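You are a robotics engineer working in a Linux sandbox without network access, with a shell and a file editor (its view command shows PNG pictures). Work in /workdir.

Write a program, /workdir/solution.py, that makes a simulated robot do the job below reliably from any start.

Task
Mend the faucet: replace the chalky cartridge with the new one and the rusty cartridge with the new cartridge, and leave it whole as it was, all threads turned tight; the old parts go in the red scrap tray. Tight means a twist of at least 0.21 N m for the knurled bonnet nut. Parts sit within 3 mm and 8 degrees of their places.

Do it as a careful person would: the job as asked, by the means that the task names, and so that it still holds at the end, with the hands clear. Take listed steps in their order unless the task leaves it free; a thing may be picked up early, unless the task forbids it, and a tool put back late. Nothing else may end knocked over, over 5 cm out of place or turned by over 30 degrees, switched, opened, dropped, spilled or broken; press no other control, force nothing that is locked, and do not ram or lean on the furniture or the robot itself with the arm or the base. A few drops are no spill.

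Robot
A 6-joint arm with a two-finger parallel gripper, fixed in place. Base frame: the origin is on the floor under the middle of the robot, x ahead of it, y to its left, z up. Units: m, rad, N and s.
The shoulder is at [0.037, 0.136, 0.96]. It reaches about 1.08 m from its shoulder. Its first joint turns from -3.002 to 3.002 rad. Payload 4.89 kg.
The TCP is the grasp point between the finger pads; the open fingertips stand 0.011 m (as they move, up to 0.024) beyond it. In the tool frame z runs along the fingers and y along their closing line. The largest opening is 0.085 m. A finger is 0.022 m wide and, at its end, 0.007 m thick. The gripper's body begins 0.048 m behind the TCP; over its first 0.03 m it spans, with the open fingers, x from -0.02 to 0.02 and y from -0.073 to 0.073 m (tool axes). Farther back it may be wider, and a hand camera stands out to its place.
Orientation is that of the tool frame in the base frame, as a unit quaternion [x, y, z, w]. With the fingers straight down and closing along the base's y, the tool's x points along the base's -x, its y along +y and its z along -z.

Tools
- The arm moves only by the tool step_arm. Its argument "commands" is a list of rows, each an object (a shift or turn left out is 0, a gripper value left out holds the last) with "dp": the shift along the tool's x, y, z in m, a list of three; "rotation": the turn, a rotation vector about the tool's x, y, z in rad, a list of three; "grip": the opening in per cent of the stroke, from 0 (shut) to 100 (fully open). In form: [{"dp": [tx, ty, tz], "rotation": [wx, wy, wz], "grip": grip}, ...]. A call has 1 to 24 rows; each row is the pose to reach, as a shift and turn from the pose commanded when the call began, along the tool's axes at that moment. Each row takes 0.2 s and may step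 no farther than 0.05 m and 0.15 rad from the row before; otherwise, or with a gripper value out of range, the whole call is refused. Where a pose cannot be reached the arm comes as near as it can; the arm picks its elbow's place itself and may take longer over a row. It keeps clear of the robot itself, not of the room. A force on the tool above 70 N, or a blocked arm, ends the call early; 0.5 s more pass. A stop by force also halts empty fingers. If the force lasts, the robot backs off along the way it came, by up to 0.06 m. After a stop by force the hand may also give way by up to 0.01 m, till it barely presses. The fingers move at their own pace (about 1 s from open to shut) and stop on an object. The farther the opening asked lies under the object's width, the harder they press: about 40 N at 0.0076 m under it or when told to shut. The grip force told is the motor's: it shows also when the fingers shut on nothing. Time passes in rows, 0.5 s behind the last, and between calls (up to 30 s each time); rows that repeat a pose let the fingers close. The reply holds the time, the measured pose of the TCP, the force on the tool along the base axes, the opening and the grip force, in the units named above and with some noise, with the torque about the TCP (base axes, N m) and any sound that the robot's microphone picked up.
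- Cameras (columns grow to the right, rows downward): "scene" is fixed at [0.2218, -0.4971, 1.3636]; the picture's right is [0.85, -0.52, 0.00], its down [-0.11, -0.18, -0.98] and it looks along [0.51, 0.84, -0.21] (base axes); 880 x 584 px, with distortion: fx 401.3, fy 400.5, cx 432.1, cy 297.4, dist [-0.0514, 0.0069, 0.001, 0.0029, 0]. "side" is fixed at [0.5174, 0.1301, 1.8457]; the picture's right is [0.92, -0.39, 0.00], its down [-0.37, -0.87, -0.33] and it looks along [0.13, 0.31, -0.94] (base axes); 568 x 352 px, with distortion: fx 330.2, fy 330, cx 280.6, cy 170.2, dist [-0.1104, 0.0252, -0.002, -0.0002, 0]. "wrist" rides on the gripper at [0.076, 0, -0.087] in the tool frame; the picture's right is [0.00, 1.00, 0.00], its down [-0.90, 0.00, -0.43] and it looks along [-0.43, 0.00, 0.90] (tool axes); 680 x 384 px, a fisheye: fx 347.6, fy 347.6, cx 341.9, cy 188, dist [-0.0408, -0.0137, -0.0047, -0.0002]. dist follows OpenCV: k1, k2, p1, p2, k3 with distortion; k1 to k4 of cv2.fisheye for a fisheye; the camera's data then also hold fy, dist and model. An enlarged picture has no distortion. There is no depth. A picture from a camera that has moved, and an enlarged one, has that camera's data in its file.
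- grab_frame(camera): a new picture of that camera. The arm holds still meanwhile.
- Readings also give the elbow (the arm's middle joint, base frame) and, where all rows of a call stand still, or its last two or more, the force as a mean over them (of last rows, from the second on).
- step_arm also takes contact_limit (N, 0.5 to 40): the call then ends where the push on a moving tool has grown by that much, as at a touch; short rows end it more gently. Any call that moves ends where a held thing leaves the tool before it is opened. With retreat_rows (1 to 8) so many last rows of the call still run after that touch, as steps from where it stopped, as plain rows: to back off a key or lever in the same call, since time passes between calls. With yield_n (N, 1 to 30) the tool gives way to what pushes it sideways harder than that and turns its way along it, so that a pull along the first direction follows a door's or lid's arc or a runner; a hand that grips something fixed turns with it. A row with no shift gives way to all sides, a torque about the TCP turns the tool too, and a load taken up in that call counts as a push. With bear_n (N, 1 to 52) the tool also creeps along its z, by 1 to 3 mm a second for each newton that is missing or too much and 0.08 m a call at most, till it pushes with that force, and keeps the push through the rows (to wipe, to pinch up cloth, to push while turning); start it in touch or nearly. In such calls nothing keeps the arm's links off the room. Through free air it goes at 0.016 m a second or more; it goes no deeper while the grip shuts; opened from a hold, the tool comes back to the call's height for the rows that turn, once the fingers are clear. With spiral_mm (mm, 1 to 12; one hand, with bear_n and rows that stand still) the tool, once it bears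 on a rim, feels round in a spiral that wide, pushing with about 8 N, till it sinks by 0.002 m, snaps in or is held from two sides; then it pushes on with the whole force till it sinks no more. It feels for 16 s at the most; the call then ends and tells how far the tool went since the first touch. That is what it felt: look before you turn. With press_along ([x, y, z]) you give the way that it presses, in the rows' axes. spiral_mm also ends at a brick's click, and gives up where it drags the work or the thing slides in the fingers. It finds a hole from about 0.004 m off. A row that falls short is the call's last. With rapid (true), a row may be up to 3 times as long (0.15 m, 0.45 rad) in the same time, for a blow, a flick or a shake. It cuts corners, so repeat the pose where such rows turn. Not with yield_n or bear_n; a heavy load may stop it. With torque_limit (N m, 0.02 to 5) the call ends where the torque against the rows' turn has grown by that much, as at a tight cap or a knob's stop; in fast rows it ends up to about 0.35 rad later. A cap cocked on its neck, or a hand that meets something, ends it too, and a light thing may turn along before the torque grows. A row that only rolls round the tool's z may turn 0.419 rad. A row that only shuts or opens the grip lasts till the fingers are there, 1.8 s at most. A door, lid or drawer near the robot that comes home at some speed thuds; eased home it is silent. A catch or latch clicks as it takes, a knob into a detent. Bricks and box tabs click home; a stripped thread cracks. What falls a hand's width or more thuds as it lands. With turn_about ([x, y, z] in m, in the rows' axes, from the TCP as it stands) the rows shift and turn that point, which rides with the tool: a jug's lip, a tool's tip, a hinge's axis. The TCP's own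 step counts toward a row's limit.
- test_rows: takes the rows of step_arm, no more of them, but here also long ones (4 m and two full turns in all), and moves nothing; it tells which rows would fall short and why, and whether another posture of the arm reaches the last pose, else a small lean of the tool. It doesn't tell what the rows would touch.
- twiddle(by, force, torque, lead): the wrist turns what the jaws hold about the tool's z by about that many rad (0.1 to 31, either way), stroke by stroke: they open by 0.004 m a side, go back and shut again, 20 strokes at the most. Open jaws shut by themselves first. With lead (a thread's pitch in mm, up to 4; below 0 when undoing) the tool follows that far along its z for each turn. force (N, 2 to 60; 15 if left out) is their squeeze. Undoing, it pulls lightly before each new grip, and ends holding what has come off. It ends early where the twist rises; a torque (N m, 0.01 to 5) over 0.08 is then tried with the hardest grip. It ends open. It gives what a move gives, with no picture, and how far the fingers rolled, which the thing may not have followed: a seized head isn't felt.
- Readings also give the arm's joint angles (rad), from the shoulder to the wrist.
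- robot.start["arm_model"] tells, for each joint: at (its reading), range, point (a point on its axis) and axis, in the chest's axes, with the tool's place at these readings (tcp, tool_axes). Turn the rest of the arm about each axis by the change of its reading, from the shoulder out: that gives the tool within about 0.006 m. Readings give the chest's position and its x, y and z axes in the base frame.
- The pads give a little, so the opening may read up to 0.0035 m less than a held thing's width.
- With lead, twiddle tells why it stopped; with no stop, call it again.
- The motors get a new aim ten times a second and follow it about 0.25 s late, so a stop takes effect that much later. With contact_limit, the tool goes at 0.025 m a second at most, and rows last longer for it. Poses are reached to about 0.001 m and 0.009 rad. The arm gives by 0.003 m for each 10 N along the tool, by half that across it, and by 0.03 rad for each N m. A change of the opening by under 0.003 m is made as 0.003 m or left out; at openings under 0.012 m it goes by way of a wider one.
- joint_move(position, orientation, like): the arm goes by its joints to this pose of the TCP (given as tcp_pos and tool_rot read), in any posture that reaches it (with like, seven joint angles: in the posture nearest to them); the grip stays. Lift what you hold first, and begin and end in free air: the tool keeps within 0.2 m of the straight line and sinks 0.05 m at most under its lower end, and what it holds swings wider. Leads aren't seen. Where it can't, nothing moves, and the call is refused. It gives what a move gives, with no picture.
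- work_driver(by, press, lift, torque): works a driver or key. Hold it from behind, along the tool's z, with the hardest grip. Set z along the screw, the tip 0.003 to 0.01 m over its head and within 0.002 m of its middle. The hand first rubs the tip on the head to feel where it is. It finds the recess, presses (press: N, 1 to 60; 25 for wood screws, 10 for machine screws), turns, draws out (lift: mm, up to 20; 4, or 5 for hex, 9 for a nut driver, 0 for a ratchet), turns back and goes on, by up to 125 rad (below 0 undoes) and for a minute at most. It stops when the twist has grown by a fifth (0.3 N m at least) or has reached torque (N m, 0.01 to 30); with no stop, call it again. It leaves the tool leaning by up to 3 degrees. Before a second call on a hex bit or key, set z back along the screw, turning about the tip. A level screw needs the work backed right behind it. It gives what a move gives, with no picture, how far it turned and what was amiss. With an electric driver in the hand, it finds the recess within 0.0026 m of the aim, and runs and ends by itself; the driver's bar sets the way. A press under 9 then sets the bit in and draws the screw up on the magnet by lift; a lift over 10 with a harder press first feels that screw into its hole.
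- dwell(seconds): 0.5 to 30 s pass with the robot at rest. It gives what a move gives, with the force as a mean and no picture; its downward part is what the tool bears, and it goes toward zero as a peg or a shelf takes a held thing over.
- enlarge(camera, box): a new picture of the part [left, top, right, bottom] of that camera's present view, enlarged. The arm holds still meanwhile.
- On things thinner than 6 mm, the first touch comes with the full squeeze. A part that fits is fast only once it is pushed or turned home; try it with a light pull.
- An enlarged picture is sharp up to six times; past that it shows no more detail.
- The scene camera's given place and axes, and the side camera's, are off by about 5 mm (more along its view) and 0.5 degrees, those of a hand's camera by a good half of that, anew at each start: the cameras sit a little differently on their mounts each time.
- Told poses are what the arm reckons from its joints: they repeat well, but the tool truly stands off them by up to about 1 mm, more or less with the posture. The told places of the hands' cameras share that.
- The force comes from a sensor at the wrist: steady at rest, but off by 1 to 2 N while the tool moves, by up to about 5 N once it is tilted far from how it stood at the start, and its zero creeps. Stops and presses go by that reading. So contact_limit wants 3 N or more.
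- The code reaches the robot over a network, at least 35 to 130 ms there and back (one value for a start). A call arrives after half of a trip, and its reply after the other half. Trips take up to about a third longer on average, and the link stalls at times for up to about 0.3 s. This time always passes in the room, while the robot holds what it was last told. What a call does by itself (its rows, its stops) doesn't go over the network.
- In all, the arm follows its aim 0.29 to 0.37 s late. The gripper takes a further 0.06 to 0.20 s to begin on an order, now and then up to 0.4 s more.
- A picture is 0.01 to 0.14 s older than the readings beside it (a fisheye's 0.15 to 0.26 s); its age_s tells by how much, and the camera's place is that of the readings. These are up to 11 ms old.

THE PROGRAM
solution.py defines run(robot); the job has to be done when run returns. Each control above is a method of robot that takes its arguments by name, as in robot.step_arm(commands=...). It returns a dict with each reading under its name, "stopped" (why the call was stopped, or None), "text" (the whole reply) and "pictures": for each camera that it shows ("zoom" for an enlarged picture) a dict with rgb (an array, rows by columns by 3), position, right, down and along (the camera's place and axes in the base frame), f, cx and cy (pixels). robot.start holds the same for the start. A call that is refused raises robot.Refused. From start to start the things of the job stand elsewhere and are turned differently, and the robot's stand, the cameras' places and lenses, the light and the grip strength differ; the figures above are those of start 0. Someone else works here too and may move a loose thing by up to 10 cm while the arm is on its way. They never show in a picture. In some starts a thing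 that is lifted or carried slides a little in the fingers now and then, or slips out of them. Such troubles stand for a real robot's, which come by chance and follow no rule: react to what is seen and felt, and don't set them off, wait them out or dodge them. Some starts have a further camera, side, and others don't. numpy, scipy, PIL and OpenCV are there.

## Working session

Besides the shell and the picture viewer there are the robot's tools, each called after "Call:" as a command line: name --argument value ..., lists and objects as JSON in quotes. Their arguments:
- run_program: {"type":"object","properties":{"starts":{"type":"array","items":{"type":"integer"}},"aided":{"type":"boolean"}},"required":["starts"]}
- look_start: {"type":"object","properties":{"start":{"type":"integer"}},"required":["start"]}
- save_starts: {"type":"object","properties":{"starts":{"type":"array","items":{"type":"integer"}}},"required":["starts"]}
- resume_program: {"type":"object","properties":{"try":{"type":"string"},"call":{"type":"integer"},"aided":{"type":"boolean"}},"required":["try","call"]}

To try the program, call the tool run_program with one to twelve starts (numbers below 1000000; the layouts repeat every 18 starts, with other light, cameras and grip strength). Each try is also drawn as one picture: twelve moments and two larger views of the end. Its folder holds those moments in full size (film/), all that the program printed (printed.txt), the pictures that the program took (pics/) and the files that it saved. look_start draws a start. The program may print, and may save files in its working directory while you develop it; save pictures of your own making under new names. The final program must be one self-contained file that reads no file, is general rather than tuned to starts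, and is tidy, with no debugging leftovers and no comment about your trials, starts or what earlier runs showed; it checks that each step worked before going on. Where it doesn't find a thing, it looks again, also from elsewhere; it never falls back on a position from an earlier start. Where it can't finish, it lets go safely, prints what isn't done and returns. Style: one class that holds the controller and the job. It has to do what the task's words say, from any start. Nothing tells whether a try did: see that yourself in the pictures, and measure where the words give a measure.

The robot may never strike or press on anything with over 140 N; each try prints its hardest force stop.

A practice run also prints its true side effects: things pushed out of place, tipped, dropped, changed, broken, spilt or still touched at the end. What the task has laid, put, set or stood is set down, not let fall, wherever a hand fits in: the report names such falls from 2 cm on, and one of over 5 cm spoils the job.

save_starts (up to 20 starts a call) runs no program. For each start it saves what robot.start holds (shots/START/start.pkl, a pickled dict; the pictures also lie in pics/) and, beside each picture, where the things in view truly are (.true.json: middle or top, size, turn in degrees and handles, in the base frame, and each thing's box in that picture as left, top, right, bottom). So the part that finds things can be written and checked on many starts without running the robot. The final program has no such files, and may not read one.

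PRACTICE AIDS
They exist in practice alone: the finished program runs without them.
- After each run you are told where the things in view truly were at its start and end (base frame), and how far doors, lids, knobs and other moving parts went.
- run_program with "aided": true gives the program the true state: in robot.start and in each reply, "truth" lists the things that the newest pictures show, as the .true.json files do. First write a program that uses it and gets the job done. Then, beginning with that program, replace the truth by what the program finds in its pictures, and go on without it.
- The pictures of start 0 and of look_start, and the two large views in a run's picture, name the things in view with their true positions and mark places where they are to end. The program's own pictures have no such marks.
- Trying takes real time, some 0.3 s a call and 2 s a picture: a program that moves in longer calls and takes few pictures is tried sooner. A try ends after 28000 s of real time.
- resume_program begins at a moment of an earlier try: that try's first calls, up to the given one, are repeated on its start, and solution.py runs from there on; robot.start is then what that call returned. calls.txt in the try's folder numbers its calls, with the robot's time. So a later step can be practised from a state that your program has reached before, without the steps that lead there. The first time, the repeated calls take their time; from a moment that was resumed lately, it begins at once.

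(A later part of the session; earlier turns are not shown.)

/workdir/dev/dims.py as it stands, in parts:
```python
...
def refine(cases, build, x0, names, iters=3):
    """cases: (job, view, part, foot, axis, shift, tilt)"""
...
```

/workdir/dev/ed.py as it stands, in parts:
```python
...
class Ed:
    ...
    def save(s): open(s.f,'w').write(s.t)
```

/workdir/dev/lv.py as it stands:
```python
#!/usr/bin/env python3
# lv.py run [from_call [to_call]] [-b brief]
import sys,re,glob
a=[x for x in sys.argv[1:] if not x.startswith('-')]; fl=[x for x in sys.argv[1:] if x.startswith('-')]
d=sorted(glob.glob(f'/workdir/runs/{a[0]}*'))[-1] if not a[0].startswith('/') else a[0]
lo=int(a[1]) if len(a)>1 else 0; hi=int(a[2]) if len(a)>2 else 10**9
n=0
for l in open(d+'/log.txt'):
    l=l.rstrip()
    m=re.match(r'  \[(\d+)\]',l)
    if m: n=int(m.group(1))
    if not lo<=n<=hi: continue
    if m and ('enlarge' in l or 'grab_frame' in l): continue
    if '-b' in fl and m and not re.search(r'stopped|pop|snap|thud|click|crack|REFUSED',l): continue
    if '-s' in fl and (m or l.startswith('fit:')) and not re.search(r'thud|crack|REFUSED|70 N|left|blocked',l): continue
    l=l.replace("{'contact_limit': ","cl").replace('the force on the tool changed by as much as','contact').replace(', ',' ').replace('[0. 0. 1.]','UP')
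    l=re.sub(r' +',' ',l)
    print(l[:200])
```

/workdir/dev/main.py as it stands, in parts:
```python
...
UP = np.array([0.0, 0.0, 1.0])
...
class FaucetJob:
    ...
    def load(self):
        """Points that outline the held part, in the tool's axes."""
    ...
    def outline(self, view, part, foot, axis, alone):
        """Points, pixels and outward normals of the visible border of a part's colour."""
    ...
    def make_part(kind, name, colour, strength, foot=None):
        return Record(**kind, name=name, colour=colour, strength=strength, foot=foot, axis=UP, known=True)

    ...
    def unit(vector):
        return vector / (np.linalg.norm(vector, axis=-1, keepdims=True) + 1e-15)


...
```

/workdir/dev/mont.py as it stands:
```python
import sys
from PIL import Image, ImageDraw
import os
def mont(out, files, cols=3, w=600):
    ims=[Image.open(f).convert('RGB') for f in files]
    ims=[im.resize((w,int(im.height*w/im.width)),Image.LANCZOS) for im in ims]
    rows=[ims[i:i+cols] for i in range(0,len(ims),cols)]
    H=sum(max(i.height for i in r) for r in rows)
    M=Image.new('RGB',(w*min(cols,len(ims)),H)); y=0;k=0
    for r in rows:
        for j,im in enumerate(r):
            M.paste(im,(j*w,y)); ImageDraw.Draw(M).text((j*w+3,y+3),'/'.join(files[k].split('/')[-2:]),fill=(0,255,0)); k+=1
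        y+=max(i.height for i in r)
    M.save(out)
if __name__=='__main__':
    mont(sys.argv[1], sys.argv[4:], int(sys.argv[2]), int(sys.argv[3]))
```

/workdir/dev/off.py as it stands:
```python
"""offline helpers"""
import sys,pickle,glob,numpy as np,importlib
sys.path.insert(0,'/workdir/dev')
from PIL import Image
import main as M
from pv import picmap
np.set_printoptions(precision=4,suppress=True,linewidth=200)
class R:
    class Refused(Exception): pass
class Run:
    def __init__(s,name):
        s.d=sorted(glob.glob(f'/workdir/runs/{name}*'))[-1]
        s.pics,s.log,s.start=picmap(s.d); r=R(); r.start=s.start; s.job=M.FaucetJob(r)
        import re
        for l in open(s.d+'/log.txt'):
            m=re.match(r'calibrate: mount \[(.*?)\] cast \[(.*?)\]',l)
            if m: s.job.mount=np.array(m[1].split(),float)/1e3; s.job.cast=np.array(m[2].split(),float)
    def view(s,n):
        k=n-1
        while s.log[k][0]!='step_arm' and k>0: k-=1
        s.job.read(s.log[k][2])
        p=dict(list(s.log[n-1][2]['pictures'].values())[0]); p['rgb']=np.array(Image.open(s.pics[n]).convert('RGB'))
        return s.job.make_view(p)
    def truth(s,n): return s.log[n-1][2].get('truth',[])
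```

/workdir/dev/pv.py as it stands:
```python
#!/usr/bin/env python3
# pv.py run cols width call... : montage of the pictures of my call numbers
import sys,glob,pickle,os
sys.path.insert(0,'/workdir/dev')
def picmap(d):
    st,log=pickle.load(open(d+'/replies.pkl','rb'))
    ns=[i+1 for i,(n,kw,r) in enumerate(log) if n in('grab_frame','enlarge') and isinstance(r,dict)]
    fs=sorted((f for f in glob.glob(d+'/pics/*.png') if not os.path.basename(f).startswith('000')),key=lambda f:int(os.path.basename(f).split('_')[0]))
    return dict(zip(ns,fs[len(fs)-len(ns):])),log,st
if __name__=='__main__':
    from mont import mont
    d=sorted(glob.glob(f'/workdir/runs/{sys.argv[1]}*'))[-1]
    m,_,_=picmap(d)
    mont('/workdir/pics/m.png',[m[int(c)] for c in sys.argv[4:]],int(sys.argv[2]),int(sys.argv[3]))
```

Call:
run_program --starts '[0,2,3,5,7,14]' --aided true

```text
start 0: the program ran to its end; ended at 553 s after 310 calls; force stops 0; side effects: none; picture: runs/017_start0/film.png
truly, at the start (base frame, m): demonstration faucet middle [0.655, 0.356, 0.849], turned -64.0 degrees; new cartridge middle [0.394, 0.588, 0.804], turned 143.0 degrees; new cartridge middle [0.437, 0.688, 0.772], turned 40.0 degrees; hot handle middle [0.611, 0.448, 0.86], turned -64.0 degrees; cold handle middle [0.7, 0.264, 0.86], turned -64.0 degrees; scrap top [0.902, 0.146, 0.764], turned -73.0 degrees
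truly, at the end (base frame, m): demonstration faucet middle [0.655, 0.356, 0.849], turned -64.0 degrees; new cartridge middle [0.61, 0.447, 0.856], turned 83.0 degrees; new cartridge middle [0.437, 0.688, 0.772], turned 40.0 degrees; knurled bonnet nut middle [0.61, 0.447, 0.853], turned 96.0 degrees; hot handle middle [0.593, 0.628, 0.782], turned -121.0 degrees; cold handle middle [0.7, 0.264, 0.86], turned -64.0 degrees; chalky cartridge middle [0.883, 0.108, 0.796], turned -127.0 degrees; scrap top [0.902, 0.146, 0.764], turned -73.0 degrees
truly, parts that move: desk sign back leaf turns from -20 (shut) to 0 (open) degrees: 0 at the start, 0 to 0 on the way, 0 at the end
[273] Trying again to put on the hot handle: the hot handle slipped out
[282] Trying again to put on the hot handle: no way to grasp the hot handle
[284] Trying again to put on the hot handle: no way to grasp the hot handle
[286] Trying again to put on the hot handle: no way to grasp the hot handle
[288] Trying again to put on the hot handle: no way to grasp the hot handle
[290] Trying again to put on the hot handle: no way to grasp the hot handle
[292] Trying again to put on the hot handle: no way to grasp the hot handle
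[294] Trying again to put on the hot handle: no way to grasp the hot handle
[296] Trying again to put on the hot handle: no way to grasp the hot handle
[298] Trying again to put on the hot handle: no way to grasp the hot handle
[300] While backing off: a pose is out of reach
[300] Trying again to put on the hot handle: no way to grasp the hot handle
[302] While backing off: row 1 steps farther than a row can; nothing moved
[302] Trying again to put on the hot handle: no way to grasp the hot handle
[304] While backing off: row 1 steps farther than a row can; nothing moved
[304] Trying again to put on the hot handle: no way to grasp the hot handle
[306] While backing off: row 1 steps farther than a row can; nothing moved
[306] Trying again to put on the hot handle: no way to grasp the hot handle
[308] While backing off: row 1 steps farther than a row can; nothing moved
[310] While backing off: row 1 steps farther than a row can; nothing moved
[310] Not done: put on the hot handle; take off the cold handle; take off the cold nut; put the rusty cartridge in the scrap tray; fit the new cold cartridge; put on and tighten the cold nut; put on the cold handle

start 2: the program ran to its end; ended at 113 s after 86 calls; force stops 0; side effects: none; picture: runs/017_start2/film.png
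truly, at the start (base frame, m): demonstration faucet middle [0.334, 0.672, 0.849], turned -42.0 degrees; new cartridge middle [0.055, 0.888, 0.772], turned -21.0 degrees; new cartridge middle [0.153, 0.913, 0.804], turned 80.0 degrees; hot handle middle [0.258, 0.741, 0.86], turned -42.0 degrees; cold handle middle [0.409, 0.604, 0.86], turned -42.0 degrees; scrap top [0.529, 0.464, 0.764], turned -48.0 degrees
truly, at the end (base frame, m): demonstration faucet middle [0.334, 0.672, 0.849], turned -42.0 degrees; new cartridge middle [0.055, 0.888, 0.772], turned -21.0 degrees; new cartridge middle [0.153, 0.913, 0.804], turned 80.0 degrees; hot handle middle [0.258, 0.741, 0.86], turned -42.0 degrees; cold handle middle [0.409, 0.604, 0.86], turned -42.0 degrees; scrap top [0.529, 0.464, 0.764], turned -48.0 degrees
[4] Trying again to find the faucet: a pose is out of reach
[10] Trying again to find the faucet: a pose is out of reach
[16] Trying again to find the faucet: a pose is out of reach
[22] Trying again to find the faucet: a pose is out of reach
[28] Trying again to find the faucet: a pose is out of reach
[34] Trying again to find the faucet: a pose is out of reach
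[40] Trying again to find the faucet: a pose is out of reach
[46] Trying again to find the faucet: a pose is out of reach
[52] Trying again to find the faucet: a pose is out of reach
[58] Trying again to find the faucet: a pose is out of reach
[64] Trying again to find the faucet: a pose is out of reach
[70] Trying again to find the faucet: a pose is out of reach
[76] Trying again to find the faucet: a pose is out of reach
[82] Trying again to find the faucet: a pose is out of reach
[86] Not done: find the faucet; find the new cartridges; take off the hot handle; take off the hot nut; put the chalky cartridge in the scrap tray; fit the new hot cartridge; put on and tighten the hot nut; put on the hot handle; take off the cold handle; take off the cold nut; put the rusty cartridge in the scrap tray; fit the new cold cartridge; put on and tighten the cold nut; put on the cold handle

start 3: the program ran to its end; ended at 1111 s after 563 calls; force stops 0; side effects: none; picture: runs/017_start3/film.png
truly, at the start (base frame, m): demonstration faucet middle [0.274, 0.626, 0.849], turned -45.0 degrees; new cartridge middle [0.114, 0.771, 0.804], turned -63.0 degrees; new cartridge middle [0.035, 0.78, 0.804], turned -169.0 degrees; hot handle middle [0.202, 0.698, 0.86], turned -45.0 degrees; cold handle middle [0.347, 0.555, 0.86], turned -45.0 degrees; scrap top [0.495, 0.398, 0.764], turned -50.0 degrees; red scrap tray middle [0.495, 0.398, 0.772], turned -50.0 degrees; grey tailpiece middle [0.742, 0.403, 0.82], turned 135.0 degrees; grey union nut middle [0.742, 0.403, 0.801], turned -45.0 degrees; grey pipe union middle [0.742, 0.403, 0.782], turned -45.0 degrees; blue parts tray middle [0.559, 0.594, 0.77], turned -43.0 degrees
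truly, at the end (base frame, m): demonstration faucet middle [0.274, 0.626, 0.849], turned -45.0 degrees; new cartridge middle [0.201, 0.698, 0.856], turned -48.0 degrees; new cartridge middle [0.346, 0.554, 0.856], turned 117.0 degrees; hot handle middle [0.201, 0.698, 0.86], turned -43.0 degrees; cold handle middle [0.347, 0.554, 0.86], turned -45.0 degrees; chalky cartridge middle [0.458, 0.418, 0.796], turned -77.0 degrees; rusty cartridge middle [0.494, 0.446, 0.796], turned -91.0 degrees; scrap top [0.495, 0.398, 0.764], turned -50.0 degrees; red scrap tray middle [0.495, 0.398, 0.772], turned -50.0 degrees; blue parts tray middle [0.559, 0.594, 0.77], turned -43.0 degrees; outlet tailpiece middle [0.364, 0.826, 0.791], turned -159.0 degrees; outlet union nut middle [0.357, 0.843, 0.791], turned 21.0 degrees; clear check valve middle [0.335, 0.9, 0.791], turned 21.0 degrees
truly, parts that move: desk sign back leaf turns from -20 (shut) to 0 (open) degrees: 0 at the start, 0 to 0 on the way, 0 at the end
[563] The faucet is mended.

start 5: the program ran to its end; ended at 1161 s after 630 calls; force stops 0; side effects: none; picture: runs/017_start5/film.png
truly, at the start (base frame, m): demonstration faucet middle [0.663, 0.341, 0.849], turned -27.0 degrees; new cartridge middle [0.575, 0.544, 0.772], turned 126.0 degrees; new cartridge middle [0.483, 0.681, 0.772], turned 24.0 degrees; hot handle middle [0.572, 0.387, 0.86], turned -27.0 degrees; cold handle middle [0.754, 0.295, 0.86], turned -27.0 degrees; scrap top [0.857, 0.12, 0.764], turned -39.0 degrees; plywood cartridge holder middle [0.453, 0.571, 0.772], turned -56.0 degrees
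truly, at the end (base frame, m): demonstration faucet middle [0.663, 0.341, 0.849], turned -27.0 degrees; new cartridge middle [0.754, 0.294, 0.856], turned 54.0 degrees; new cartridge middle [0.572, 0.387, 0.856], turned -34.0 degrees; hot handle middle [0.572, 0.387, 0.86], turned -27.0 degrees; cold handle middle [0.754, 0.295, 0.86], turned -26.0 degrees; chalky cartridge middle [0.844, 0.165, 0.796], turned -49.0 degrees; rusty cartridge middle [0.812, 0.121, 0.796], turned -28.0 degrees; scrap top [0.857, 0.12, 0.764], turned -39.0 degrees; red scrap tray middle [0.857, 0.12, 0.772], turned -39.0 degrees; blue parts tray middle [0.948, 0.346, 0.77], turned -43.0 degrees; outlet tailpiece middle [0.753, 0.578, 0.791], turned -159.0 degrees; outlet union nut middle [0.746, 0.596, 0.791], turned 21.0 degrees
truly, parts that move: desk sign back leaf turns from -20 (shut) to 0 (open) degrees: 0 at the start, 0 to 0 on the way, 0 at the end
[630] The faucet is mended.

start 7: the program ran to its end; ended at 1163 s after 635 calls; force stops 0; side effects: none; picture: runs/017_start7/film.png
truly, at the start (base frame, m): demonstration faucet middle [0.335, 0.614, 0.849], turned -46.0 degrees; new cartridge middle [0.106, 0.93, 0.772], turned 13.0 degrees; new cartridge middle [0.101, 0.756, 0.772], turned 134.0 degrees; hot handle middle [0.265, 0.688, 0.86], turned -46.0 degrees; cold handle middle [0.405, 0.54, 0.86], turned -46.0 degrees; scrap top [0.538, 0.377, 0.764], turned -29.0 degrees; plywood cartridge holder middle [0.173, 0.82, 0.772], turned -52.0 degrees
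truly, at the end (base frame, m): demonstration faucet middle [0.334, 0.614, 0.849], turned -46.0 degrees; new cartridge middle [0.264, 0.688, 0.856], turned -47.0 degrees; new cartridge middle [0.405, 0.54, 0.856], turned -120.0 degrees; hot handle middle [0.264, 0.688, 0.86], turned -48.0 degrees; cold handle middle [0.405, 0.54, 0.86], turned -45.0 degrees; chalky cartridge middle [0.515, 0.418, 0.796], turned -93.0 degrees; rusty cartridge middle [0.487, 0.366, 0.796], turned -93.0 degrees; scrap top [0.538, 0.377, 0.764], turned -29.0 degrees; red scrap tray middle [0.538, 0.377, 0.772], turned -29.0 degrees; blue parts tray middle [0.629, 0.594, 0.77], turned -43.0 degrees; outlet tailpiece middle [0.434, 0.826, 0.791], turned -159.0 degrees; outlet union nut middle [0.428, 0.843, 0.791], turned 21.0 degrees
truly, parts that move: desk sign back leaf turns from -20 (shut) to 0 (open) degrees: 0 at the start, 0 to 0 on the way, 0 at the end; kit box left side turns from 90 (shut) to 0 (open) degrees: -0 at the start, -0 to -0 on the way, -0 at the end; kit box left front ear turns from 90 (shut) to 0 (open) degrees: -0 at the start, -0 to -0 on the way, -0 at the end
[635] The faucet is mended.

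start 14: the program ran to its end; ended at 1037 s after 570 calls; force stops 0; side effects: none; picture: runs/017_start14/film.png
truly, at the start (base frame, m): demonstration faucet middle [0.74, -0.202, 0.849], turned -93.0 degrees; new cartridge middle [0.679, 0.09, 0.804], turned -156.0 degrees; new cartridge middle [0.741, 0.06, 0.804], turned 125.0 degrees; hot handle middle [0.746, -0.101, 0.86], turned -93.0 degrees; cold handle middle [0.735, -0.304, 0.86], turned -93.0 degrees; scrap top [0.731, -0.493, 0.764], turned -85.0 degrees; plywood cartridge holder middle [0.698, 0.065, 0.772], turned -114.0 degrees
truly, at the end (base frame, m): demonstration faucet middle [0.74, -0.203, 0.849], turned -93.0 degrees; new cartridge middle [0.735, -0.305, 0.856], turned 173.0 degrees; new cartridge middle [0.745, -0.101, 0.856], turned 110.0 degrees; hot handle middle [0.745, -0.101, 0.86], turned -93.0 degrees; cold handle middle [0.735, -0.305, 0.86], turned -95.0 degrees; chalky cartridge middle [0.733, -0.451, 0.796], turned -96.0 degrees; rusty cartridge middle [0.725, -0.506, 0.796], turned -94.0 degrees; scrap top [0.731, -0.493, 0.764], turned -85.0 degrees; red scrap tray middle [0.731, -0.493, 0.772], turned -85.0 degrees; blue parts tray middle [0.915, -0.425, 0.77], turned -88.0 degrees; outlet tailpiece middle [0.941, -0.123, 0.791], turned 156.0 degrees; outlet union nut middle [0.949, -0.107, 0.791], turned -24.0 degrees
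truly, parts that move: desk sign back leaf turns from -20 (shut) to 0 (open) degrees: 0 at the start, 0 to 0 on the way, 0 at the end; kit box left lid wing turns from 90 (shut) to 0 (open) degrees: 0 at the start, 0 to 0 on the way, 0 at the end; kit box lid turns from 90 (shut) to 0 (open) degrees: -0 at the start, -0 to -0 on the way, -0 at the end
[570] The faucet is mended.
```

```bash
cd /workdir; dev/lv.py 017_start0 264 284 | cut -c1-220; python3 - <<'E'
import pickle
for s in (0,2):
    st,log=pickle.load(open(f'runs/017_start{s}/replies.pkl','rb'))
    k=0
    for i,(n,kw,r) in enumerate(log):
        if isinstance(r,dict) and (('out of reach' in r['text']) or (r['stopped'] and 'changed by as much' not in r['stopped'])):
            print(s,i+1,r['stopped'],[l for l in r['text'].split('\n') if 'reach' in l or 'heard' in l], r['tcp_pos'],r['joint angles']); k+=1
            if k>2: break
E
dev/lv.py 017_start2 0 6 | cut -c1-200; for s in 0 3 5 7 14; do echo "--- $s"; grep -h "TRUTH\|measure_hold\|PRINT\|turn_up\|^search" runs/017_start$s/log.txt | cut -c1-130 | head -40; done
```

```text
fit: [264] hot nut q0.72 [0.6101 0.4473 0.8454] UP err[0.1 0.3 0.5]
fit: [264] hot nut q0.74 [0.6103 0.4474 0.845 ] UP err[0.3 0.4 0.2]
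fit_handle == hot valve call 264
 [265] t493 2r g70 p[0.6108 0.4476 0.9318] q6 0.072 F[0.0 0.2 0.1] Tz0.0 w0.0601
 [266] t496 10r p[0.6147 0.6125 0.8785] q6 0.098 F[0.4 -0.1 0.4] Tz0.01 w0.0601
fit: [267] hot handle q0.98 [0.6146 0.6118 0.7609] UP err[-0.4 -0.2 1.4]
fit: [267] hot handle q0.98 [0.6148 0.6119 0.7602] UP err[-0.2 -0.1 0.7]
cap_turn: 17.0
pick hot handle [0.6148 0.6119 0.7602] UP
 [268] t497 2r g70 p[0.6147 0.6125 0.8785] q6 0.098 F[0.5 0.0 0.3] Tz0.01 w0.0601
 [269] t499 5r p[0.6146 0.6119 0.848] q6 0.096 F[0.0 -0.2 0.2] Tz0.02 w0.0601
 [270] t501 6r cl6} p[0.6147 0.6119 0.8182] q6 0.096 F[0.2 0.2 0.2] Tz0.01 w0.0601
 [271] t503 2r g0 p[0.6147 0.612 0.8184] q6 0.094 F[-0.2 0.1 0.5] Tz0.01 w0.0432
 [272] t504 3r cl12} p[0.6146 0.6116 0.8267] q6 0.094 F[-0.2 0.2 -0.8] Tz-0.01 w0.0432
 [273] t506 12r p[0.6171 0.5659 0.9622] q6 0.131 F[-0.3 0.1 0.4] Tz0.0 w0.0 stopped in row 6: the held thing left the tool; the commanded pose is now the measured one
PRINT Trying again to put on the hot handle: the hot handle slipped out
 [274] t508 2r g19 p[0.6172 0.566 0.9622] q6 0.131 F[-0.2 0.1 0.1] Tz0.01 w0.0158
 [275] t509 4r p[0.6168 0.5656 1.0127] q6 0.131 F[-0.2 0.3 -0.2] Tz-0.02 w0.0158
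fit_handle == hot valve call 275
 [276] t511 2r g70 p[0.6168 0.5657 1.0126] q6 0.131 F[-0.1 0.5 -0.4] Tz-0.01 w0.0598
 [277] t515 16r p[0.6176 0.5665 0.8775] q6 -0.955 F[0.0 -0.2 0.4] Tz0.01 w0.0598
fit: [278] hot handle q0.00 [0.614 0.5671 0.7618] UP err[ 21. -60.9 15.3]
fit: [278] hot handle q0.00 [0.6138 0.5682 0.7602] UP err[ 20.8 -59.8 13.7]
search hot handle [0.6173 0.5661 0.7602] UP
 [279] t519 15r p[0.5725 0.5448 1.0746] q6 -0.164 F[1.4 0.5 -0.6] Tz-0.02 w0.0598
 [280] t520 2r g100 p[0.5725 0.5449 1.0746] q6 -0.164 F[1.2 0.6 -0.3] Tz-0.02 w0.0853
fit: [282] hot handle q0.86 [0.589 0.6464 0.7509] [ 0.8332 -0.5528 -0.0085] err[ 25.6 -1.2 -31.4]
fit: [282] hot handle q0.56 [0.625 0.6094 0.7775] [-0.8342 0.5514 0.0111] err[ 2.4 1. -4.1]
fit: [282] hot handle q0.87 [0.5886 0.6457 0.7505] [ 0.8337 -0.5522 -0.0082] err[ 25.2 -1.9 -31.7]
fit: [282] hot handle q0.59 [0.6253 0.6097 0.7765] [-0.834 0.5517 0.0109] err[ 2.6 1.3 -5.2]
PRINT Trying again to put on the hot handle: no way to grasp the hot handle
 [283] t522 2r g100 p[0.5725 0.5449 1.0746] q6 -0.164 F[1.4 0.4 -0.5] Tz-0.02 w0.0853
 [284] t524 4r p[0.5724 0.5446 1.1245] q6 -0.164 F[0.6 0.4 -1.4] Tz-0.01 w0.0853
fit_handle == hot valve call 284
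PRINT Trying again to put on the hot handle: no way to grasp the hot handle
0 273 stopped in row 6: the held thing left the tool; the commanded pose is now the measured one [] [0.6171, 0.5659, 0.9622] [0.623, 0.768, 0.0, 0.96, 1.728, 1.569, 0.131]
0 300 None ['out of reach, approached as far as the arm can: row 6 (row 6: joint 3 at its end (1 is at the shoulder); short by 0.012 m and 0.035 rad)'] [0.1805, 0.1287, 1.5197] [0.178, 0.075, 0.0, 0.051, -0.033, 1.689, -0.531]
2 4 None ['out of reach, approached as far as the arm can: row 9 (row 9: joint 3 at its end (1 is at the shoulder); short by 0.04 m and 0.0 rad)'] [0.2429, 0.706, 1.1546] [1.147, 0.955, 0.0, 0.059, 0.771, 1.611, -0.157]
2 10 None ['out of reach, approached as far as the arm can: row 9 (row 9: joint 3 at its end (1 is at the shoulder); short by 0.043 m and 0.0 rad)'] [0.2426, 0.7045, 1.156] [1.145, 0.953, 0.0, 0.058, 0.766, 1.609, -0.157]
2 16 None ['out of reach, approached as far as the arm can: row 9 (row 9: joint 3 at its end (1 is at the shoulder); short by 0.04 m and 0.0 rad)'] [0.2438, 0.706, 1.1538] [1.145, 0.963, 0.0, 0.042, 0.763, 1.613, -0.155]
TRUTH new cartridge [0.153 0.913 0.804] yaw 80.0 tilt 0
 [1] t4 14r p[-0.0038 0.6499 1.2143] q6 -0.105 F[1.1 0.2 -0.5] Tz-0.07 w0.0852
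fit: [3] hot handle q0.93 [0.2559 0.744 0.8291] UP err[-2.1 3. 4.6]
fit: [3] hot handle q0.93 [0.2559 0.744 0.8291] UP err[-2.1 3. 4.6]
fit: [3] hot handle q0.93 [0.2559 0.744 0.8291] UP err[-2.1 3. 4.6]
fit: [3] hot handle q0.14 [0.2199 0.7255 0.8839] UP err[-38.1 -15.5 59.4]
 [4] t6 11r p[0.2429 0.706 1.1546] q6 -0.157 F[0.3 -0.1 -0.1] Tz-0.04 w0.0852
PRINT Trying again to find the faucet: a pose is out of reach
 [5] t7 2r g100 p[0.2426 0.7059 1.1543] q6 -0.157 F[0.2 -0.1 -0.2] Tz-0.03 w0.0852
 [6] t9 4r p[0.2314 0.6631 1.2042] q6 -0.168 F[0.3 0.2 -0.2] Tz-0.04 w0.0852
--- 0
TRUTH new cartridge [0.437, 0.688, 0.772] yaw 40.0 tilt 85
search new cartridge [0.5458 0.5809 0.8247] [0. 0. 1.]
search new cartridge [0.5458 0.5809 0.8247] [0. 0. 1.]
TRUTH hot handle [0.614, 0.612, 0.82] yaw -49.0 tilt 0
measure_hold: hot handle hold [-0.3075 -0.     59.0352] [-0.0004 -0.     -1.    ]
TRUTH knurled bonnet nut [0.555, 0.448, 0.853] yaw -136.0 tilt 0
measure_hold: hot nut hold [-0.0095 -0.     24.0236] [-0.002 -0.    -1.   ]
TRUTH chalky cartridge [0.884, 0.108, 0.836] yaw -127.0 tilt 0
TRUTH new cartridge [0.61, 0.446, 0.9] yaw 82.0 tilt 1
TRUTH new cartridge [0.437, 0.688, 0.772] yaw 40.0 tilt 85
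measure_hold: new cartridge hold [ 0.468  -0.     57.7547] [-0.0034 -0.     -1.    ]
TRUTH knurled bonnet nut [0.61, 0.448, 0.912] yaw -135.0 tilt 0
measure_hold: hot nut hold [-0.0373 -0.     25.3634] [ 0.0039  0.     -1.    ]
PRINT Trying again to put on the hot handle: the hot handle slipped out
search hot handle [0.6173 0.5661 0.7602] [0. 0. 1.]
PRINT Trying again to put on the hot handle: no way to grasp the hot handle
PRINT Trying again to put on the hot handle: no way to grasp the hot handle
PRINT Trying again to put on the hot handle: no way to grasp the hot handle
PRINT Trying again to put on the hot handle: no way to grasp the hot handle
PRINT Trying again to put on the hot handle: no way to grasp the hot handle
PRINT Trying again to put on the hot handle: no way to grasp the hot handle
PRINT Trying again to put on the hot handle: no way to grasp the hot handle
PRINT Trying again to put on the hot handle: no way to grasp the hot handle
PRINT Trying again to put on the hot handle: no way to grasp the hot handle
PRINT While backing off: a pose is out of reach
PRINT Trying again to put on the hot handle: no way to grasp the hot handle
PRINT While backing off: row 1 steps farther than a row can; nothing moved
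PRINT Trying again to put on the hot handle: no way to grasp the hot handle
PRINT While backing off: row 1 steps farther than a row can; nothing moved
PRINT Trying again to put on the hot handle: no way to grasp the hot handle
PRINT While backing off: row 1 steps farther than a row can; nothing moved
PRINT Trying again to put on the hot handle: no way to grasp the hot handle
PRINT While backing off: row 1 steps farther than a row can; nothing moved
PRINT While backing off: row 1 steps farther than a row can; nothing moved
PRINT Not done: put on the hot handle; take off the cold handle; take off the cold nut; put the rusty cartridge in the scrap tray;
--- 3
TRUTH new cartridge [0.035, 0.78, 0.804] yaw -169.0 tilt 0
search new cartridge [0.0976 0.8018 0.8234] [0. 0. 1.]
search new cartridge [0.0976 0.8018 0.8234] [0. 0. 1.]
TRUTH hot handle [0.194, 0.85, 0.82] yaw -45.0 tilt 0
measure_hold: hot handle hold [ 0.2303 -0.     58.2441] [ 0.0011  0.     -1.    ]
TRUTH knurled bonnet nut [0.158, 0.67, 0.852] yaw -127.0 tilt 1
measure_hold: hot nut hold [-1.3848 -0.     27.2619] [ 0.0053  0.     -1.    ]
TRUTH chalky cartridge [0.458, 0.418, 0.836] yaw -77.0 tilt 0
TRUTH new cartridge [0.202, 0.698, 0.899] yaw -49.0 tilt 0
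TRUTH new cartridge [0.035, 0.78, 0.804] yaw -169.0 tilt 0
measure_hold: new cartridge hold [-0.2086 -0.     58.3879] [-0.0016  0.     -1.    ]
TRUTH knurled bonnet nut [0.201, 0.698, 0.913] yaw -127.0 tilt 0
measure_hold: hot nut hold [ 0.2485  0.     25.7405] [-0.0006 -0.     -1.    ]
TRUTH hot handle [0.201, 0.698, 0.939] yaw -43.0 tilt 0
measure_hold: hot handle hold [-0.3835  0.     58.4018] [ 0.0011 -0.     -1.    ]
TRUTH cold handle [0.418, 0.691, 0.82] yaw -45.0 tilt 0
measure_hold: cold handle hold [ 0.5763  0.     56.5611] [-0.  0. -1.]
TRUTH knurled bonnet nut [0.347, 0.555, 0.853] yaw -45.0 tilt 0
TRUTH knurled bonnet nut [0.403, 0.567, 0.852] yaw -131.0 tilt 0
measure_hold: cold nut hold [-1.3488  0.     25.8533] [ 0.0038 -0.     -1.    ]
TRUTH rusty cartridge [0.495, 0.446, 0.837] yaw -91.0 tilt 0
TRUTH new cartridge [0.346, 0.554, 0.899] yaw 116.0 tilt 1
TRUTH new cartridge [0.202, 0.698, 0.856] yaw -48.0 tilt 0
measure_hold: new cartridge hold [-0.1316 -0.     58.5918] [-0.0016  0.     -1.    ]
TRUTH knurled bonnet nut [0.345, 0.554, 0.912] yaw -131.0 tilt 0
measure_hold: cold nut hold [ 0.0104 -0.     25.1632] [-0.0029 -0.     -1.    ]
TRUTH cold handle [0.346, 0.554, 0.939] yaw -45.0 tilt 0
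measure_hold: cold handle hold [ 0.245   0.     57.5695] [ 0.0018  0.     -1.    ]
PRINT The faucet is mended.
--- 5
TRUTH new cartridge [0.483, 0.681, 0.772] yaw 24.0 tilt 85
search new cartridge [0.44   0.4546 0.8239] [0. 0. 1.]
search new cartridge [0.44   0.4546 0.8239] [0. 0. 1.]
TRUTH hot handle [0.664, 0.517, 0.821] yaw -27.0 tilt 0
measure_hold: hot handle hold [-0.0078 -0.     58.4466] [ 0.0039  0.     -1.    ]
TRUTH knurled bonnet nut [0.524, 0.364, 0.852] yaw -95.0 tilt 1
measure_hold: hot nut hold [ 0.0301  0.     25.1968] [ 0.004 -0.    -1.   ]
TRUTH chalky cartridge [0.844, 0.165, 0.836] yaw -49.0 tilt 0
turn_up new cartridge [0.4591 0.6593 0.7684] [0.7289 0.6797 0.0821]
TRUTH new cartridge [0.575, 0.661, 0.797] yaw -62.0 tilt 85
TRUTH new cartridge [0.575, 0.544, 0.772] yaw 126.0 tilt 85
measure_hold: new cartridge hold [45.4836  0.     21.7972] [-0.9967  0.     -0.0814]
turn_up new cartridge [0.5478 0.6793 0.7686] [ 0.8428 -0.5327  0.0762]
TRUTH new cartridge [0.566, 0.454, 0.878] yaw -34.0 tilt 0
TRUTH new cartridge [0.575, 0.544, 0.772] yaw 126.0 tilt 85
measure_hold: new cartridge hold [37.4581  0.     42.8557] [-0.8387  0.     -0.5446]
measure_hold: new cartridge hold [-0.0426  0.     58.1399] [-0.0019 -0.     -1.    ]
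TRUTH knurled bonnet nut [0.572, 0.387, 0.912] yaw -95.0 tilt 0
measure_hold: hot nut hold [ 0.1793 -0.     25.2805] [ 0.0012  0.     -1.    ]
TRUTH hot handle [0.572, 0.386, 0.938] yaw -27.0 tilt 0
measure_hold: hot handle hold [-0.7115  0.     59.2307] [ 0.0011  0.     -1.    ]
TRUTH cold handle [0.801, 0.461, 0.82] yaw -27.0 tilt 0
measure_hold: cold handle hold [ 0.3043 -0.     58.4749] [ 0.0019  0.     -1.    ]
TRUTH knurled bonnet nut [0.754, 0.295, 0.853] yaw -27.0 tilt 0
TRUTH knurled bonnet nut [0.759, 0.237, 0.852] yaw -154.0 tilt 0
measure_hold: cold nut hold [ 0.0165  0.     26.6518] [ 0.0002 -0.     -1.    ]
TRUTH rusty cartridge [0.811, 0.12, 0.836] yaw -28.0 tilt 0
turn_up new cartridge [0.5483 0.5252 0.7686] [0.8049 0.5888 0.0737]
TRUTH new cartridge [0.567, 0.461, 0.878] yaw 70.0 tilt 1
TRUTH new cartridge [0.572, 0.387, 0.856] yaw -34.0 tilt 0
measure_hold: new cartridge hold [39.9357  0.     39.5629] [-0.8936  0.     -0.4488]
TRUTH new cartridge [0.753, 0.295, 0.901] yaw 55.0 tilt 0
TRUTH new cartridge [0.572, 0.387, 0.856] yaw -34.0 tilt 0
measure_hold: new cartridge hold [ 0.1121 -0.     59.2037] [-0.0024  0.     -1.    ]
TRUTH knurled bonnet nut [0.754, 0.295, 0.913] yaw -154.0 tilt 0
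measure_hold: cold nut hold [-0.3616  0.     26.1493] [ 0.  0. -1.]
TRUTH cold handle [0.754, 0.295, 0.939] yaw -26.0 tilt 0
measure_hold: cold handle hold [-0.1519 -0.     58.8907] [ 0. -0. -1.]
PRINT The faucet is mended.
--- 7
TRUTH new cartridge [0.101, 0.756, 0.772] yaw 134.0 tilt 85
search new cartridge [0.1626 0.7951 0.8258] [0. 0. 1.]
search new cartridge [0.1626 0.7951 0.8258] [0. 0. 1.]
TRUTH hot handle [0.303, 0.847, 0.82] yaw -46.0 tilt 0
measure_hold: hot handle hold [ 0.0496  0.     58.0108] [-0.0008 -0.     -1.    ]
TRUTH knurled bonnet nut [0.211, 0.679, 0.853] yaw -144.0 tilt 0
measure_hold: hot nut hold [ 0.0438  0.     25.5977] [-0.0026 -0.     -1.    ]
TRUTH chalky cartridge [0.515, 0.419, 0.836] yaw -93.0 tilt 0
turn_up new cartridge [0.1234 0.9042 0.7702] [-0.5614  0.8233  0.0842]
TRUTH new cartridge [0.487, 0.71, 0.796] yaw 44.0 tilt 86
TRUTH new cartridge [0.101, 0.756, 0.772] yaw 134.0 tilt 85
measure_hold: new cartridge hold [45.4819  0.     17.8585] [-0.9989  0.      0.046 ]
turn_up new cartridge [0.5161 0.6951 0.7707] [-0.8923  0.4434  0.0849]
TRUTH new cartridge [0.462, 0.551, 0.878] yaw -31.0 tilt 1
TRUTH new cartridge [0.101, 0.756, 0.772] yaw 134.0 tilt 85
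measure_hold: new cartridge hold [-39.5506  -0.      38.6157] [ 0.902   0.     -0.4317]
TRUTH new cartridge [0.264, 0.687, 0.9] yaw -46.0 tilt 1
TRUTH new cartridge [0.101, 0.756, 0.772] yaw 134.0 tilt 85
measure_hold: new cartridge hold [ 0.0138  0.     58.8608] [ 0.0013  0.     -1.    ]
TRUTH knurled bonnet nut [0.264, 0.688, 0.912] yaw -144.0 tilt 0
measure_hold: hot nut hold [ 0.1087 -0.     25.3931] [ 0.0059  0.     -1.    ]
TRUTH hot handle [0.264, 0.689, 0.939] yaw -48.0 tilt 0
measure_hold: hot handle hold [ 0.2297  0.     58.8004] [-0.0042  0.     -1.    ]
TRUTH cold handle [0.479, 0.694, 0.82] yaw -32.0 tilt 0
measure_hold: cold handle hold [-0.2049 -0.     59.008 ] [-0.0019  0.     -1.    ]
TRUTH knurled bonnet nut [0.405, 0.54, 0.853] yaw -46.0 tilt 0
TRUTH knurled bonnet nut [0.455, 0.558, 0.852] yaw -128.0 tilt 0
measure_hold: cold nut hold [ 0.1966  0.     25.9944] [ 0.0012 -0.     -1.    ]
TRUTH rusty cartridge [0.487, 0.366, 0.836] yaw -93.0 tilt 0
turn_up new cartridge [0.1299 0.7729 0.7707] [-0.8549 -0.5145  0.0668]
TRUTH new cartridge [0.199, 0.686, 0.879] yaw -76.0 tilt 2
TRUTH new cartridge [0.264, 0.688, 0.856] yaw -47.0 tilt 0
measure_hold: new cartridge hold [-34.3472  -0.      41.0079] [ 0.8456 -0.     -0.5339]
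TRUTH new cartridge [0.404, 0.54, 0.901] yaw -119.0 tilt 0
TRUTH new cartridge [0.264, 0.688, 0.856] yaw -47.0 tilt 0
measure_hold: new cartridge hold [ 0.102   0.     59.0775] [ 0.0024 -0.     -1.    ]
TRUTH knurled bonnet nut [0.404, 0.54, 0.912] yaw -128.0 tilt 0
measure_hold: cold nut hold [ 0.0613 -0.     25.9211] [ 0.0004  0.     -1.    ]
TRUTH cold handle [0.404, 0.541, 0.939] yaw -46.0 tilt 0
measure_hold: cold handle hold [-0.1771 -0.     57.8569] [ 0.0042 -0.     -1.    ]
--- 14
TRUTH new cartridge [0.741, 0.06, 0.804] yaw 125.0 tilt 0
search new cartridge [0.7545 0.0464 0.8252] [0. 0. 1.]
search new cartridge [0.7545 0.0464 0.8252] [0. 0. 1.]
TRUTH hot handle [0.852, 0.014, 0.82] yaw -78.0 tilt 0
measure_hold: hot handle hold [ 0.636   0.     58.6876] [-0.0039 -0.     -1.    ]
TRUTH knurled bonnet nut [0.7, -0.07, 0.852] yaw -161.0 tilt 0
measure_hold: hot nut hold [ 0.0098  0.     25.5651] [ 0.0037  0.     -1.    ]
TRUTH chalky cartridge [0.733, -0.451, 0.836] yaw -96.0 tilt 0
TRUTH new cartridge [0.747, -0.101, 0.9] yaw 110.0 tilt 1
TRUTH new cartridge [0.679, 0.09, 0.804] yaw -156.0 tilt 0
measure_hold: new cartridge hold [-0.3631 -0.     59.4818] [-0.0025 -0.     -1.    ]
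TRUTH knurled bonnet nut [0.745, -0.101, 0.912] yaw -161.0 tilt 0
measure_hold: hot nut hold [-0.0302  0.     25.1704] [ 0.0016 -0.     -1.    ]
TRUTH hot handle [0.746, -0.1, 0.94] yaw -93.0 tilt 0
measure_hold: hot handle hold [ 0.0999  0.     58.6981] [ 0.0022  0.     -1.    ]
TRUTH cold handle [0.901, -0.275, 0.821] yaw -138.0 tilt 0
measure_hold: cold handle hold [ 0.2748  0.     58.3409] [ 0.0019  0.     -1.    ]
TRUTH knurled bonnet nut [0.735, -0.304, 0.853] yaw -93.0 tilt 0
TRUTH knurled bonnet nut [0.688, -0.335, 0.853] yaw 110.0 tilt 0
measure_hold: cold nut hold [ 0.1067  0.     25.7583] [ 0.0025  0.     -1.    ]
TRUTH rusty cartridge [0.725, -0.506, 0.836] yaw -94.0 tilt 0
TRUTH new cartridge [0.735, -0.305, 0.898] yaw 174.0 tilt 1
TRUTH new cartridge [0.746, -0.101, 0.856] yaw 110.0 tilt 0
measure_hold: new cartridge hold [ 0.011  -0.     59.3751] [ 0.0003  0.     -1.    ]
TRUTH knurled bonnet nut [0.735, -0.305, 0.911] yaw 110.0 tilt 0
measure_hold: cold nut hold [ 0.1258 -0.     25.5252] [ 0.004  0.    -1.   ]
TRUTH cold handle [0.736, -0.305, 0.939] yaw -95.0 tilt 0
measure_hold: cold handle hold [ 0.082  -0.     57.6183] [ 0.002 -0.    -1.   ]
PRINT The faucet is mended.
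```

```bash
cd /workdir && dev/pv.py 017_start0 3 450 278 281 282; python3 - <<'E'
import pickle
st,log=pickle.load(open(f'runs/017_start0/replies.pkl','rb'))
print(log[272][2]['text'][:700]); print([t for t in log[281][2]['truth'] if 'hot h' in t['name']])
print(len(log[272][1]['commands']),[c['dp'] for c in log[272][1]['commands']][:7])
E
cat runs/017_start0/printed.txt | head -3
```

```text
time_s: 506.0
tcp_pos: [0.6171, 0.5659, 0.9622]
tool_rot: [-0.244, 0.97, 0.001, 0.0]
wrist_force: [-0.3, 0.1, 0.4]
torque: [0.0, -0.01, 0.0]
gripper_width: 0.0
grasp_force: 13.4
joint angles: [0.623, 0.768, 0.0, 0.96, 1.728, 1.569, 0.131]
elbow: [0.2962, 0.1781, 1.2662]
joints allow a turn about the tool's z of: [2.793, -3.142]
chest position: [-0.0001, -0.0, 0.96]
chest axes: [[1.0, 0.0, 0.0], [0.0, 1.0, 0.0], [0.0, 0.0, 1.0]]
stopped in row 6: the held thing left the tool; the commanded pose is now the measured one
[{'name': 'hot handle', 'centre': [0.593, 0.628, 0.782], 'size': [0.044, 0.044, 0.071], 'yaw': -121.0, 'tilt': 89, 'foot_top_z': [0.754, 0.809]}]
12 [[3.3862091598392493e-06, -2.2945845835668276e-22, -0.03386209148551885], [6.772418319678488e-06, -4.589169167133648e-22, -0.06772418297103759], [1.0158627479517737e-05, -6.883753750700475e-22, -0.10158627445655644], [1.3544836639356985e-05, -9.178338334267303e-22, -0.1354483659420753], [0.016066305047957603, -0.02880624595957234, -0.1354467606660488], [0.03336571853089542, -0.056880214769993984, -0.13544503072469474], [0.051908940981425435, -0.08414857261804493, -0.13544317640244352]]
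[273] Trying again to put on the hot handle: the hot handle slipped out
[282] Trying again to put on the hot handle: no way to grasp the hot handle
[284] Trying again to put on the hot handle: no way to grasp the hot handle
```

View /workdir/pics/m.png

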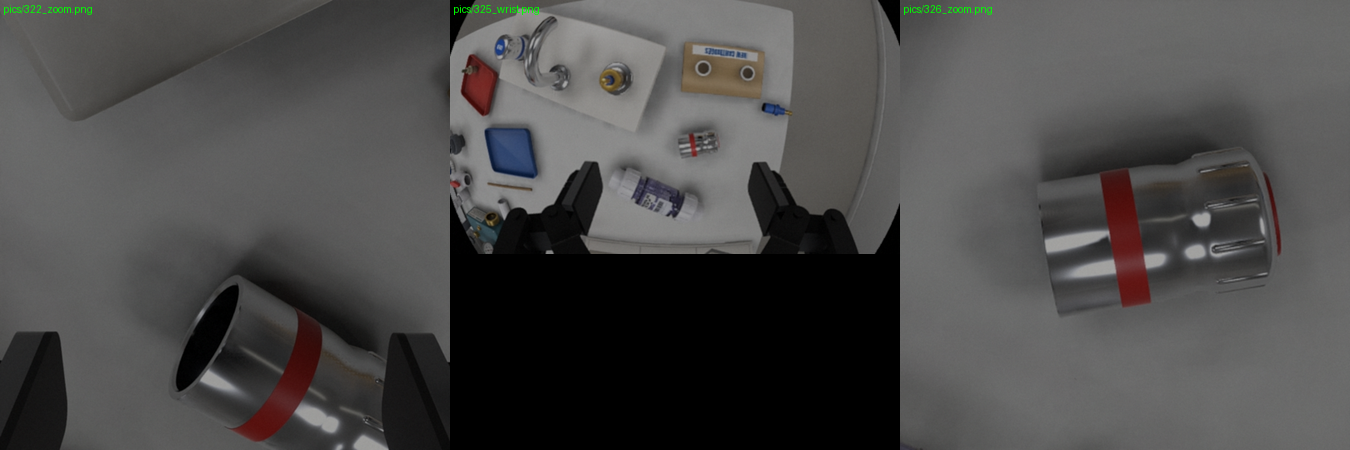

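```bash
cd /workdir/dev && cat >> off.py <<'E'
import cv2
def overlay(j,v,part,foot,axis,name,size=None):
    im=np.ascontiguousarray(np.clip(v.rgb*(170/np.percentile(v.rgb,80)),0,255).astype(np.uint8)).copy()
    _,px,_=j.outline(v,part,foot,axis,True)
    for p in px: cv2.circle(im,(int(round(p[0])),int(round(p[1]))),1,(0,255,0),-1)
    Image.fromarray(im).save(name); return name
E
python3 - <<'E'
from off import *
from mont import mont
r=Run('017_start0'); j=r.job; h=j.make_part(M.HANDLE,'h','red',.12); UP=M.UP
v=r.view(282); v2=r.view(278); ax=j.unit(np.array([-0.834,0.5517,0.])); f=np.array([.593,.628,.7818])-ax*.0355
fs=[]
for vs in ([v],[v2],[v,v2]):
    fit=j.fit(h,vs,f,ax,tilt=M.SPACE,reach=.004); print(fit, fit.foot+fit.axis*.0355)
fs=[overlay(j,v,h,fit.foot,fit.axis,'/tmp/a.png'),overlay(j,v2,h,fit.foot,fit.axis,'/tmp/b.png')]
mont('/workdir/pics/m.png',fs,2,680)
E
```

```text
namespace(foot=array([0.625 , 0.6094, 0.7775]), axis=array([-0.8343,  0.5512,  0.0115]), quality=np.float32(0.5745342)) [0.5954 0.6289 0.7779]
namespace(foot=array([0.6246, 0.6071, 0.7842]), axis=array([-0.825 ,  0.5634, -0.045 ]), quality=np.float32(0.85013354)) [0.5953 0.6271 0.7826]
namespace(foot=array([0.6242, 0.6079, 0.7826]), axis=array([-0.8334,  0.5526,  0.0041]), quality=np.float32(0.66422147)) [0.5946 0.6276 0.7828]
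```

View /workdir/pics/m.png

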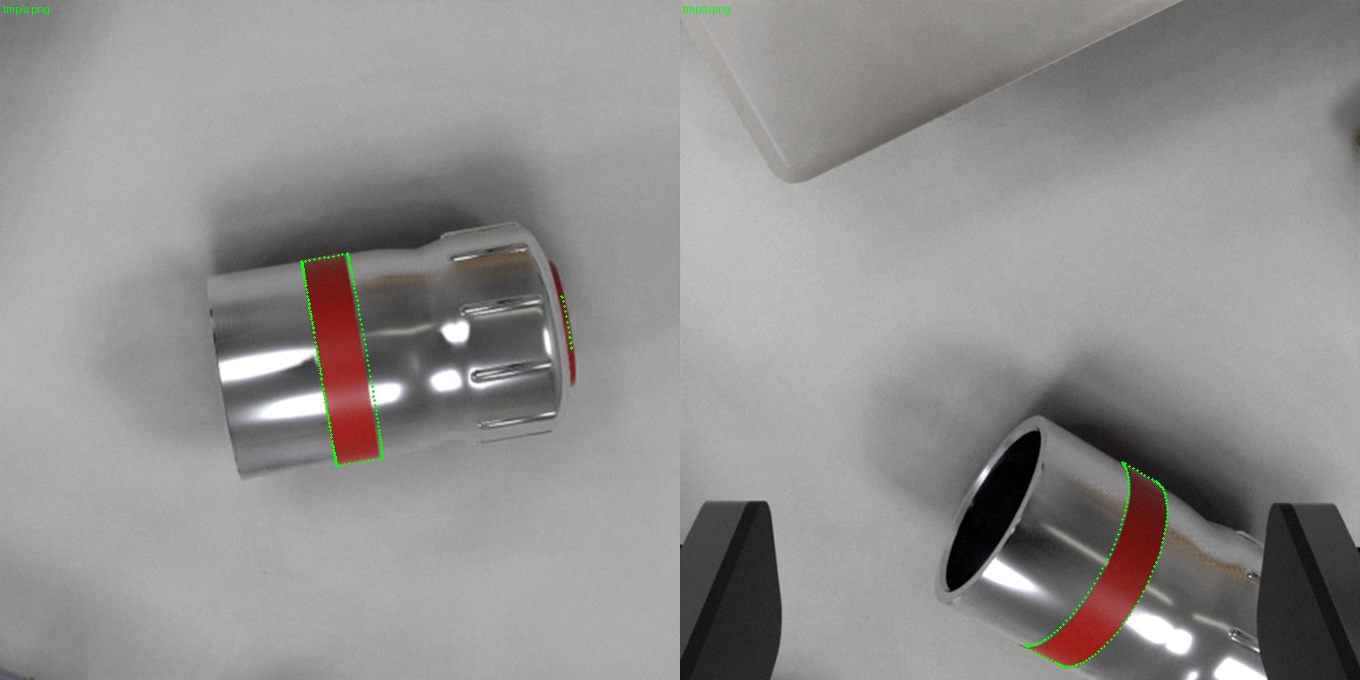

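```bash
cd /workdir/dev && python3 - <<'E'
from dims import *
import re
UP=M.UP; P,L=M.PAINT,M.PLAIN; cs=[]
r=Run('017_start0'); j=r.job; h=j.make_part(M.HANDLE,'h','red',.12)
for n in (282,278): cs.append([j,r.view(n),h,np.array([0.6235,0.6082,0.782]),j.unit(np.array([-.8334,.5526,0])),M.PLANE,UP[None]])
for name in ('017_start0','017_start3','017_start14'):
    r=Run(name); j=r.job; k=0
    for l in open(r.d+'/log.txt'):
        m=re.match(r'fit: \[(\d+)\] (hot|cold) handle q(0.9\d) \[(.*?)\] \[0. 0. 1.\]',l)
        if m and int(m[1])>40:
            f=np.array(m[4].split(),float); k+=1
            if k%4==0:
                f[2]=.8245 if f[2]>.8 else .76
                cs.append([j,r.view(int(m[1])),j.make_part(M.HANDLE,'h','red' if m[2]=='hot' else 'blue',.12),f,UP,M.PLANE,M.FIXED])
cs=cs[:2]*2+cs[2:]; cs=[list(c) for c in cs]
b=lambda b0,b1,rb,c0,h,rc,r2:[(0,b0,rb,L),(b0,b1,rb,P),(b1,.045,.0205,L),(.045,.065,.0215,L),(.065,c0,r2,L),(c0,h,rc,P)]
refine(cs,b,[19.8,29,21.3,69.6,71,13.4,17],'b0 b1 rb c0 h rc r2'.split(),4)
E
```

```text
start [0.97 0.98 0.97 0.98 0.72 0.76 0.74 0.68 0.73 0.61 0.61 0.67 0.61 0.69]
{'b0': np.float64(20.2), 'b1': np.float64(29.0), 'rb': np.float64(21.7), 'c0': np.float64(69.6), 'h': np.float64(71.0), 'rc': np.float64(13.4), 'r2': np.float64(17.0)} -0.672 [0.99 0.99 0.99 0.99 0.74 0.74 0.75 0.64 0.7  0.73 0.74 0.71 0.73 0.72]
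{'b0': np.float64(20.2), 'b1': np.float64(29.0), 'rb': np.float64(21.7), 'c0': np.float64(69.6), 'h': np.float64(71.1), 'rc': np.float64(13.5), 'r2': np.float64(17.0)} -0.696 [0.99 0.99 0.99 0.99 0.74 0.67 0.76 0.6  0.65 0.74 0.76 0.7  0.73 0.72]
{'b0': np.float64(20.2), 'b1': np.float64(29.0), 'rb': np.float64(21.7), 'c0': np.float64(69.68), 'h': np.float64(71.02), 'rc': np.float64(13.5), 'r2': np.float64(16.8)} -0.697 [0.99 0.99 0.99 0.99 0.74 0.71 0.75 0.59 0.65 0.74 0.76 0.7  0.73 0.72]
{'b0': np.float64(20.2), 'b1': np.float64(29.0), 'rb': np.float64(21.7), 'c0': np.float64(69.68), 'h': np.float64(71.02), 'rc': np.float64(13.5), 'r2': np.float64(16.74)} -0.697 [0.99 0.99 0.99 0.99 0.74 0.71 0.75 0.59 0.65 0.74 0.76 0.7  0.73 0.72]
```

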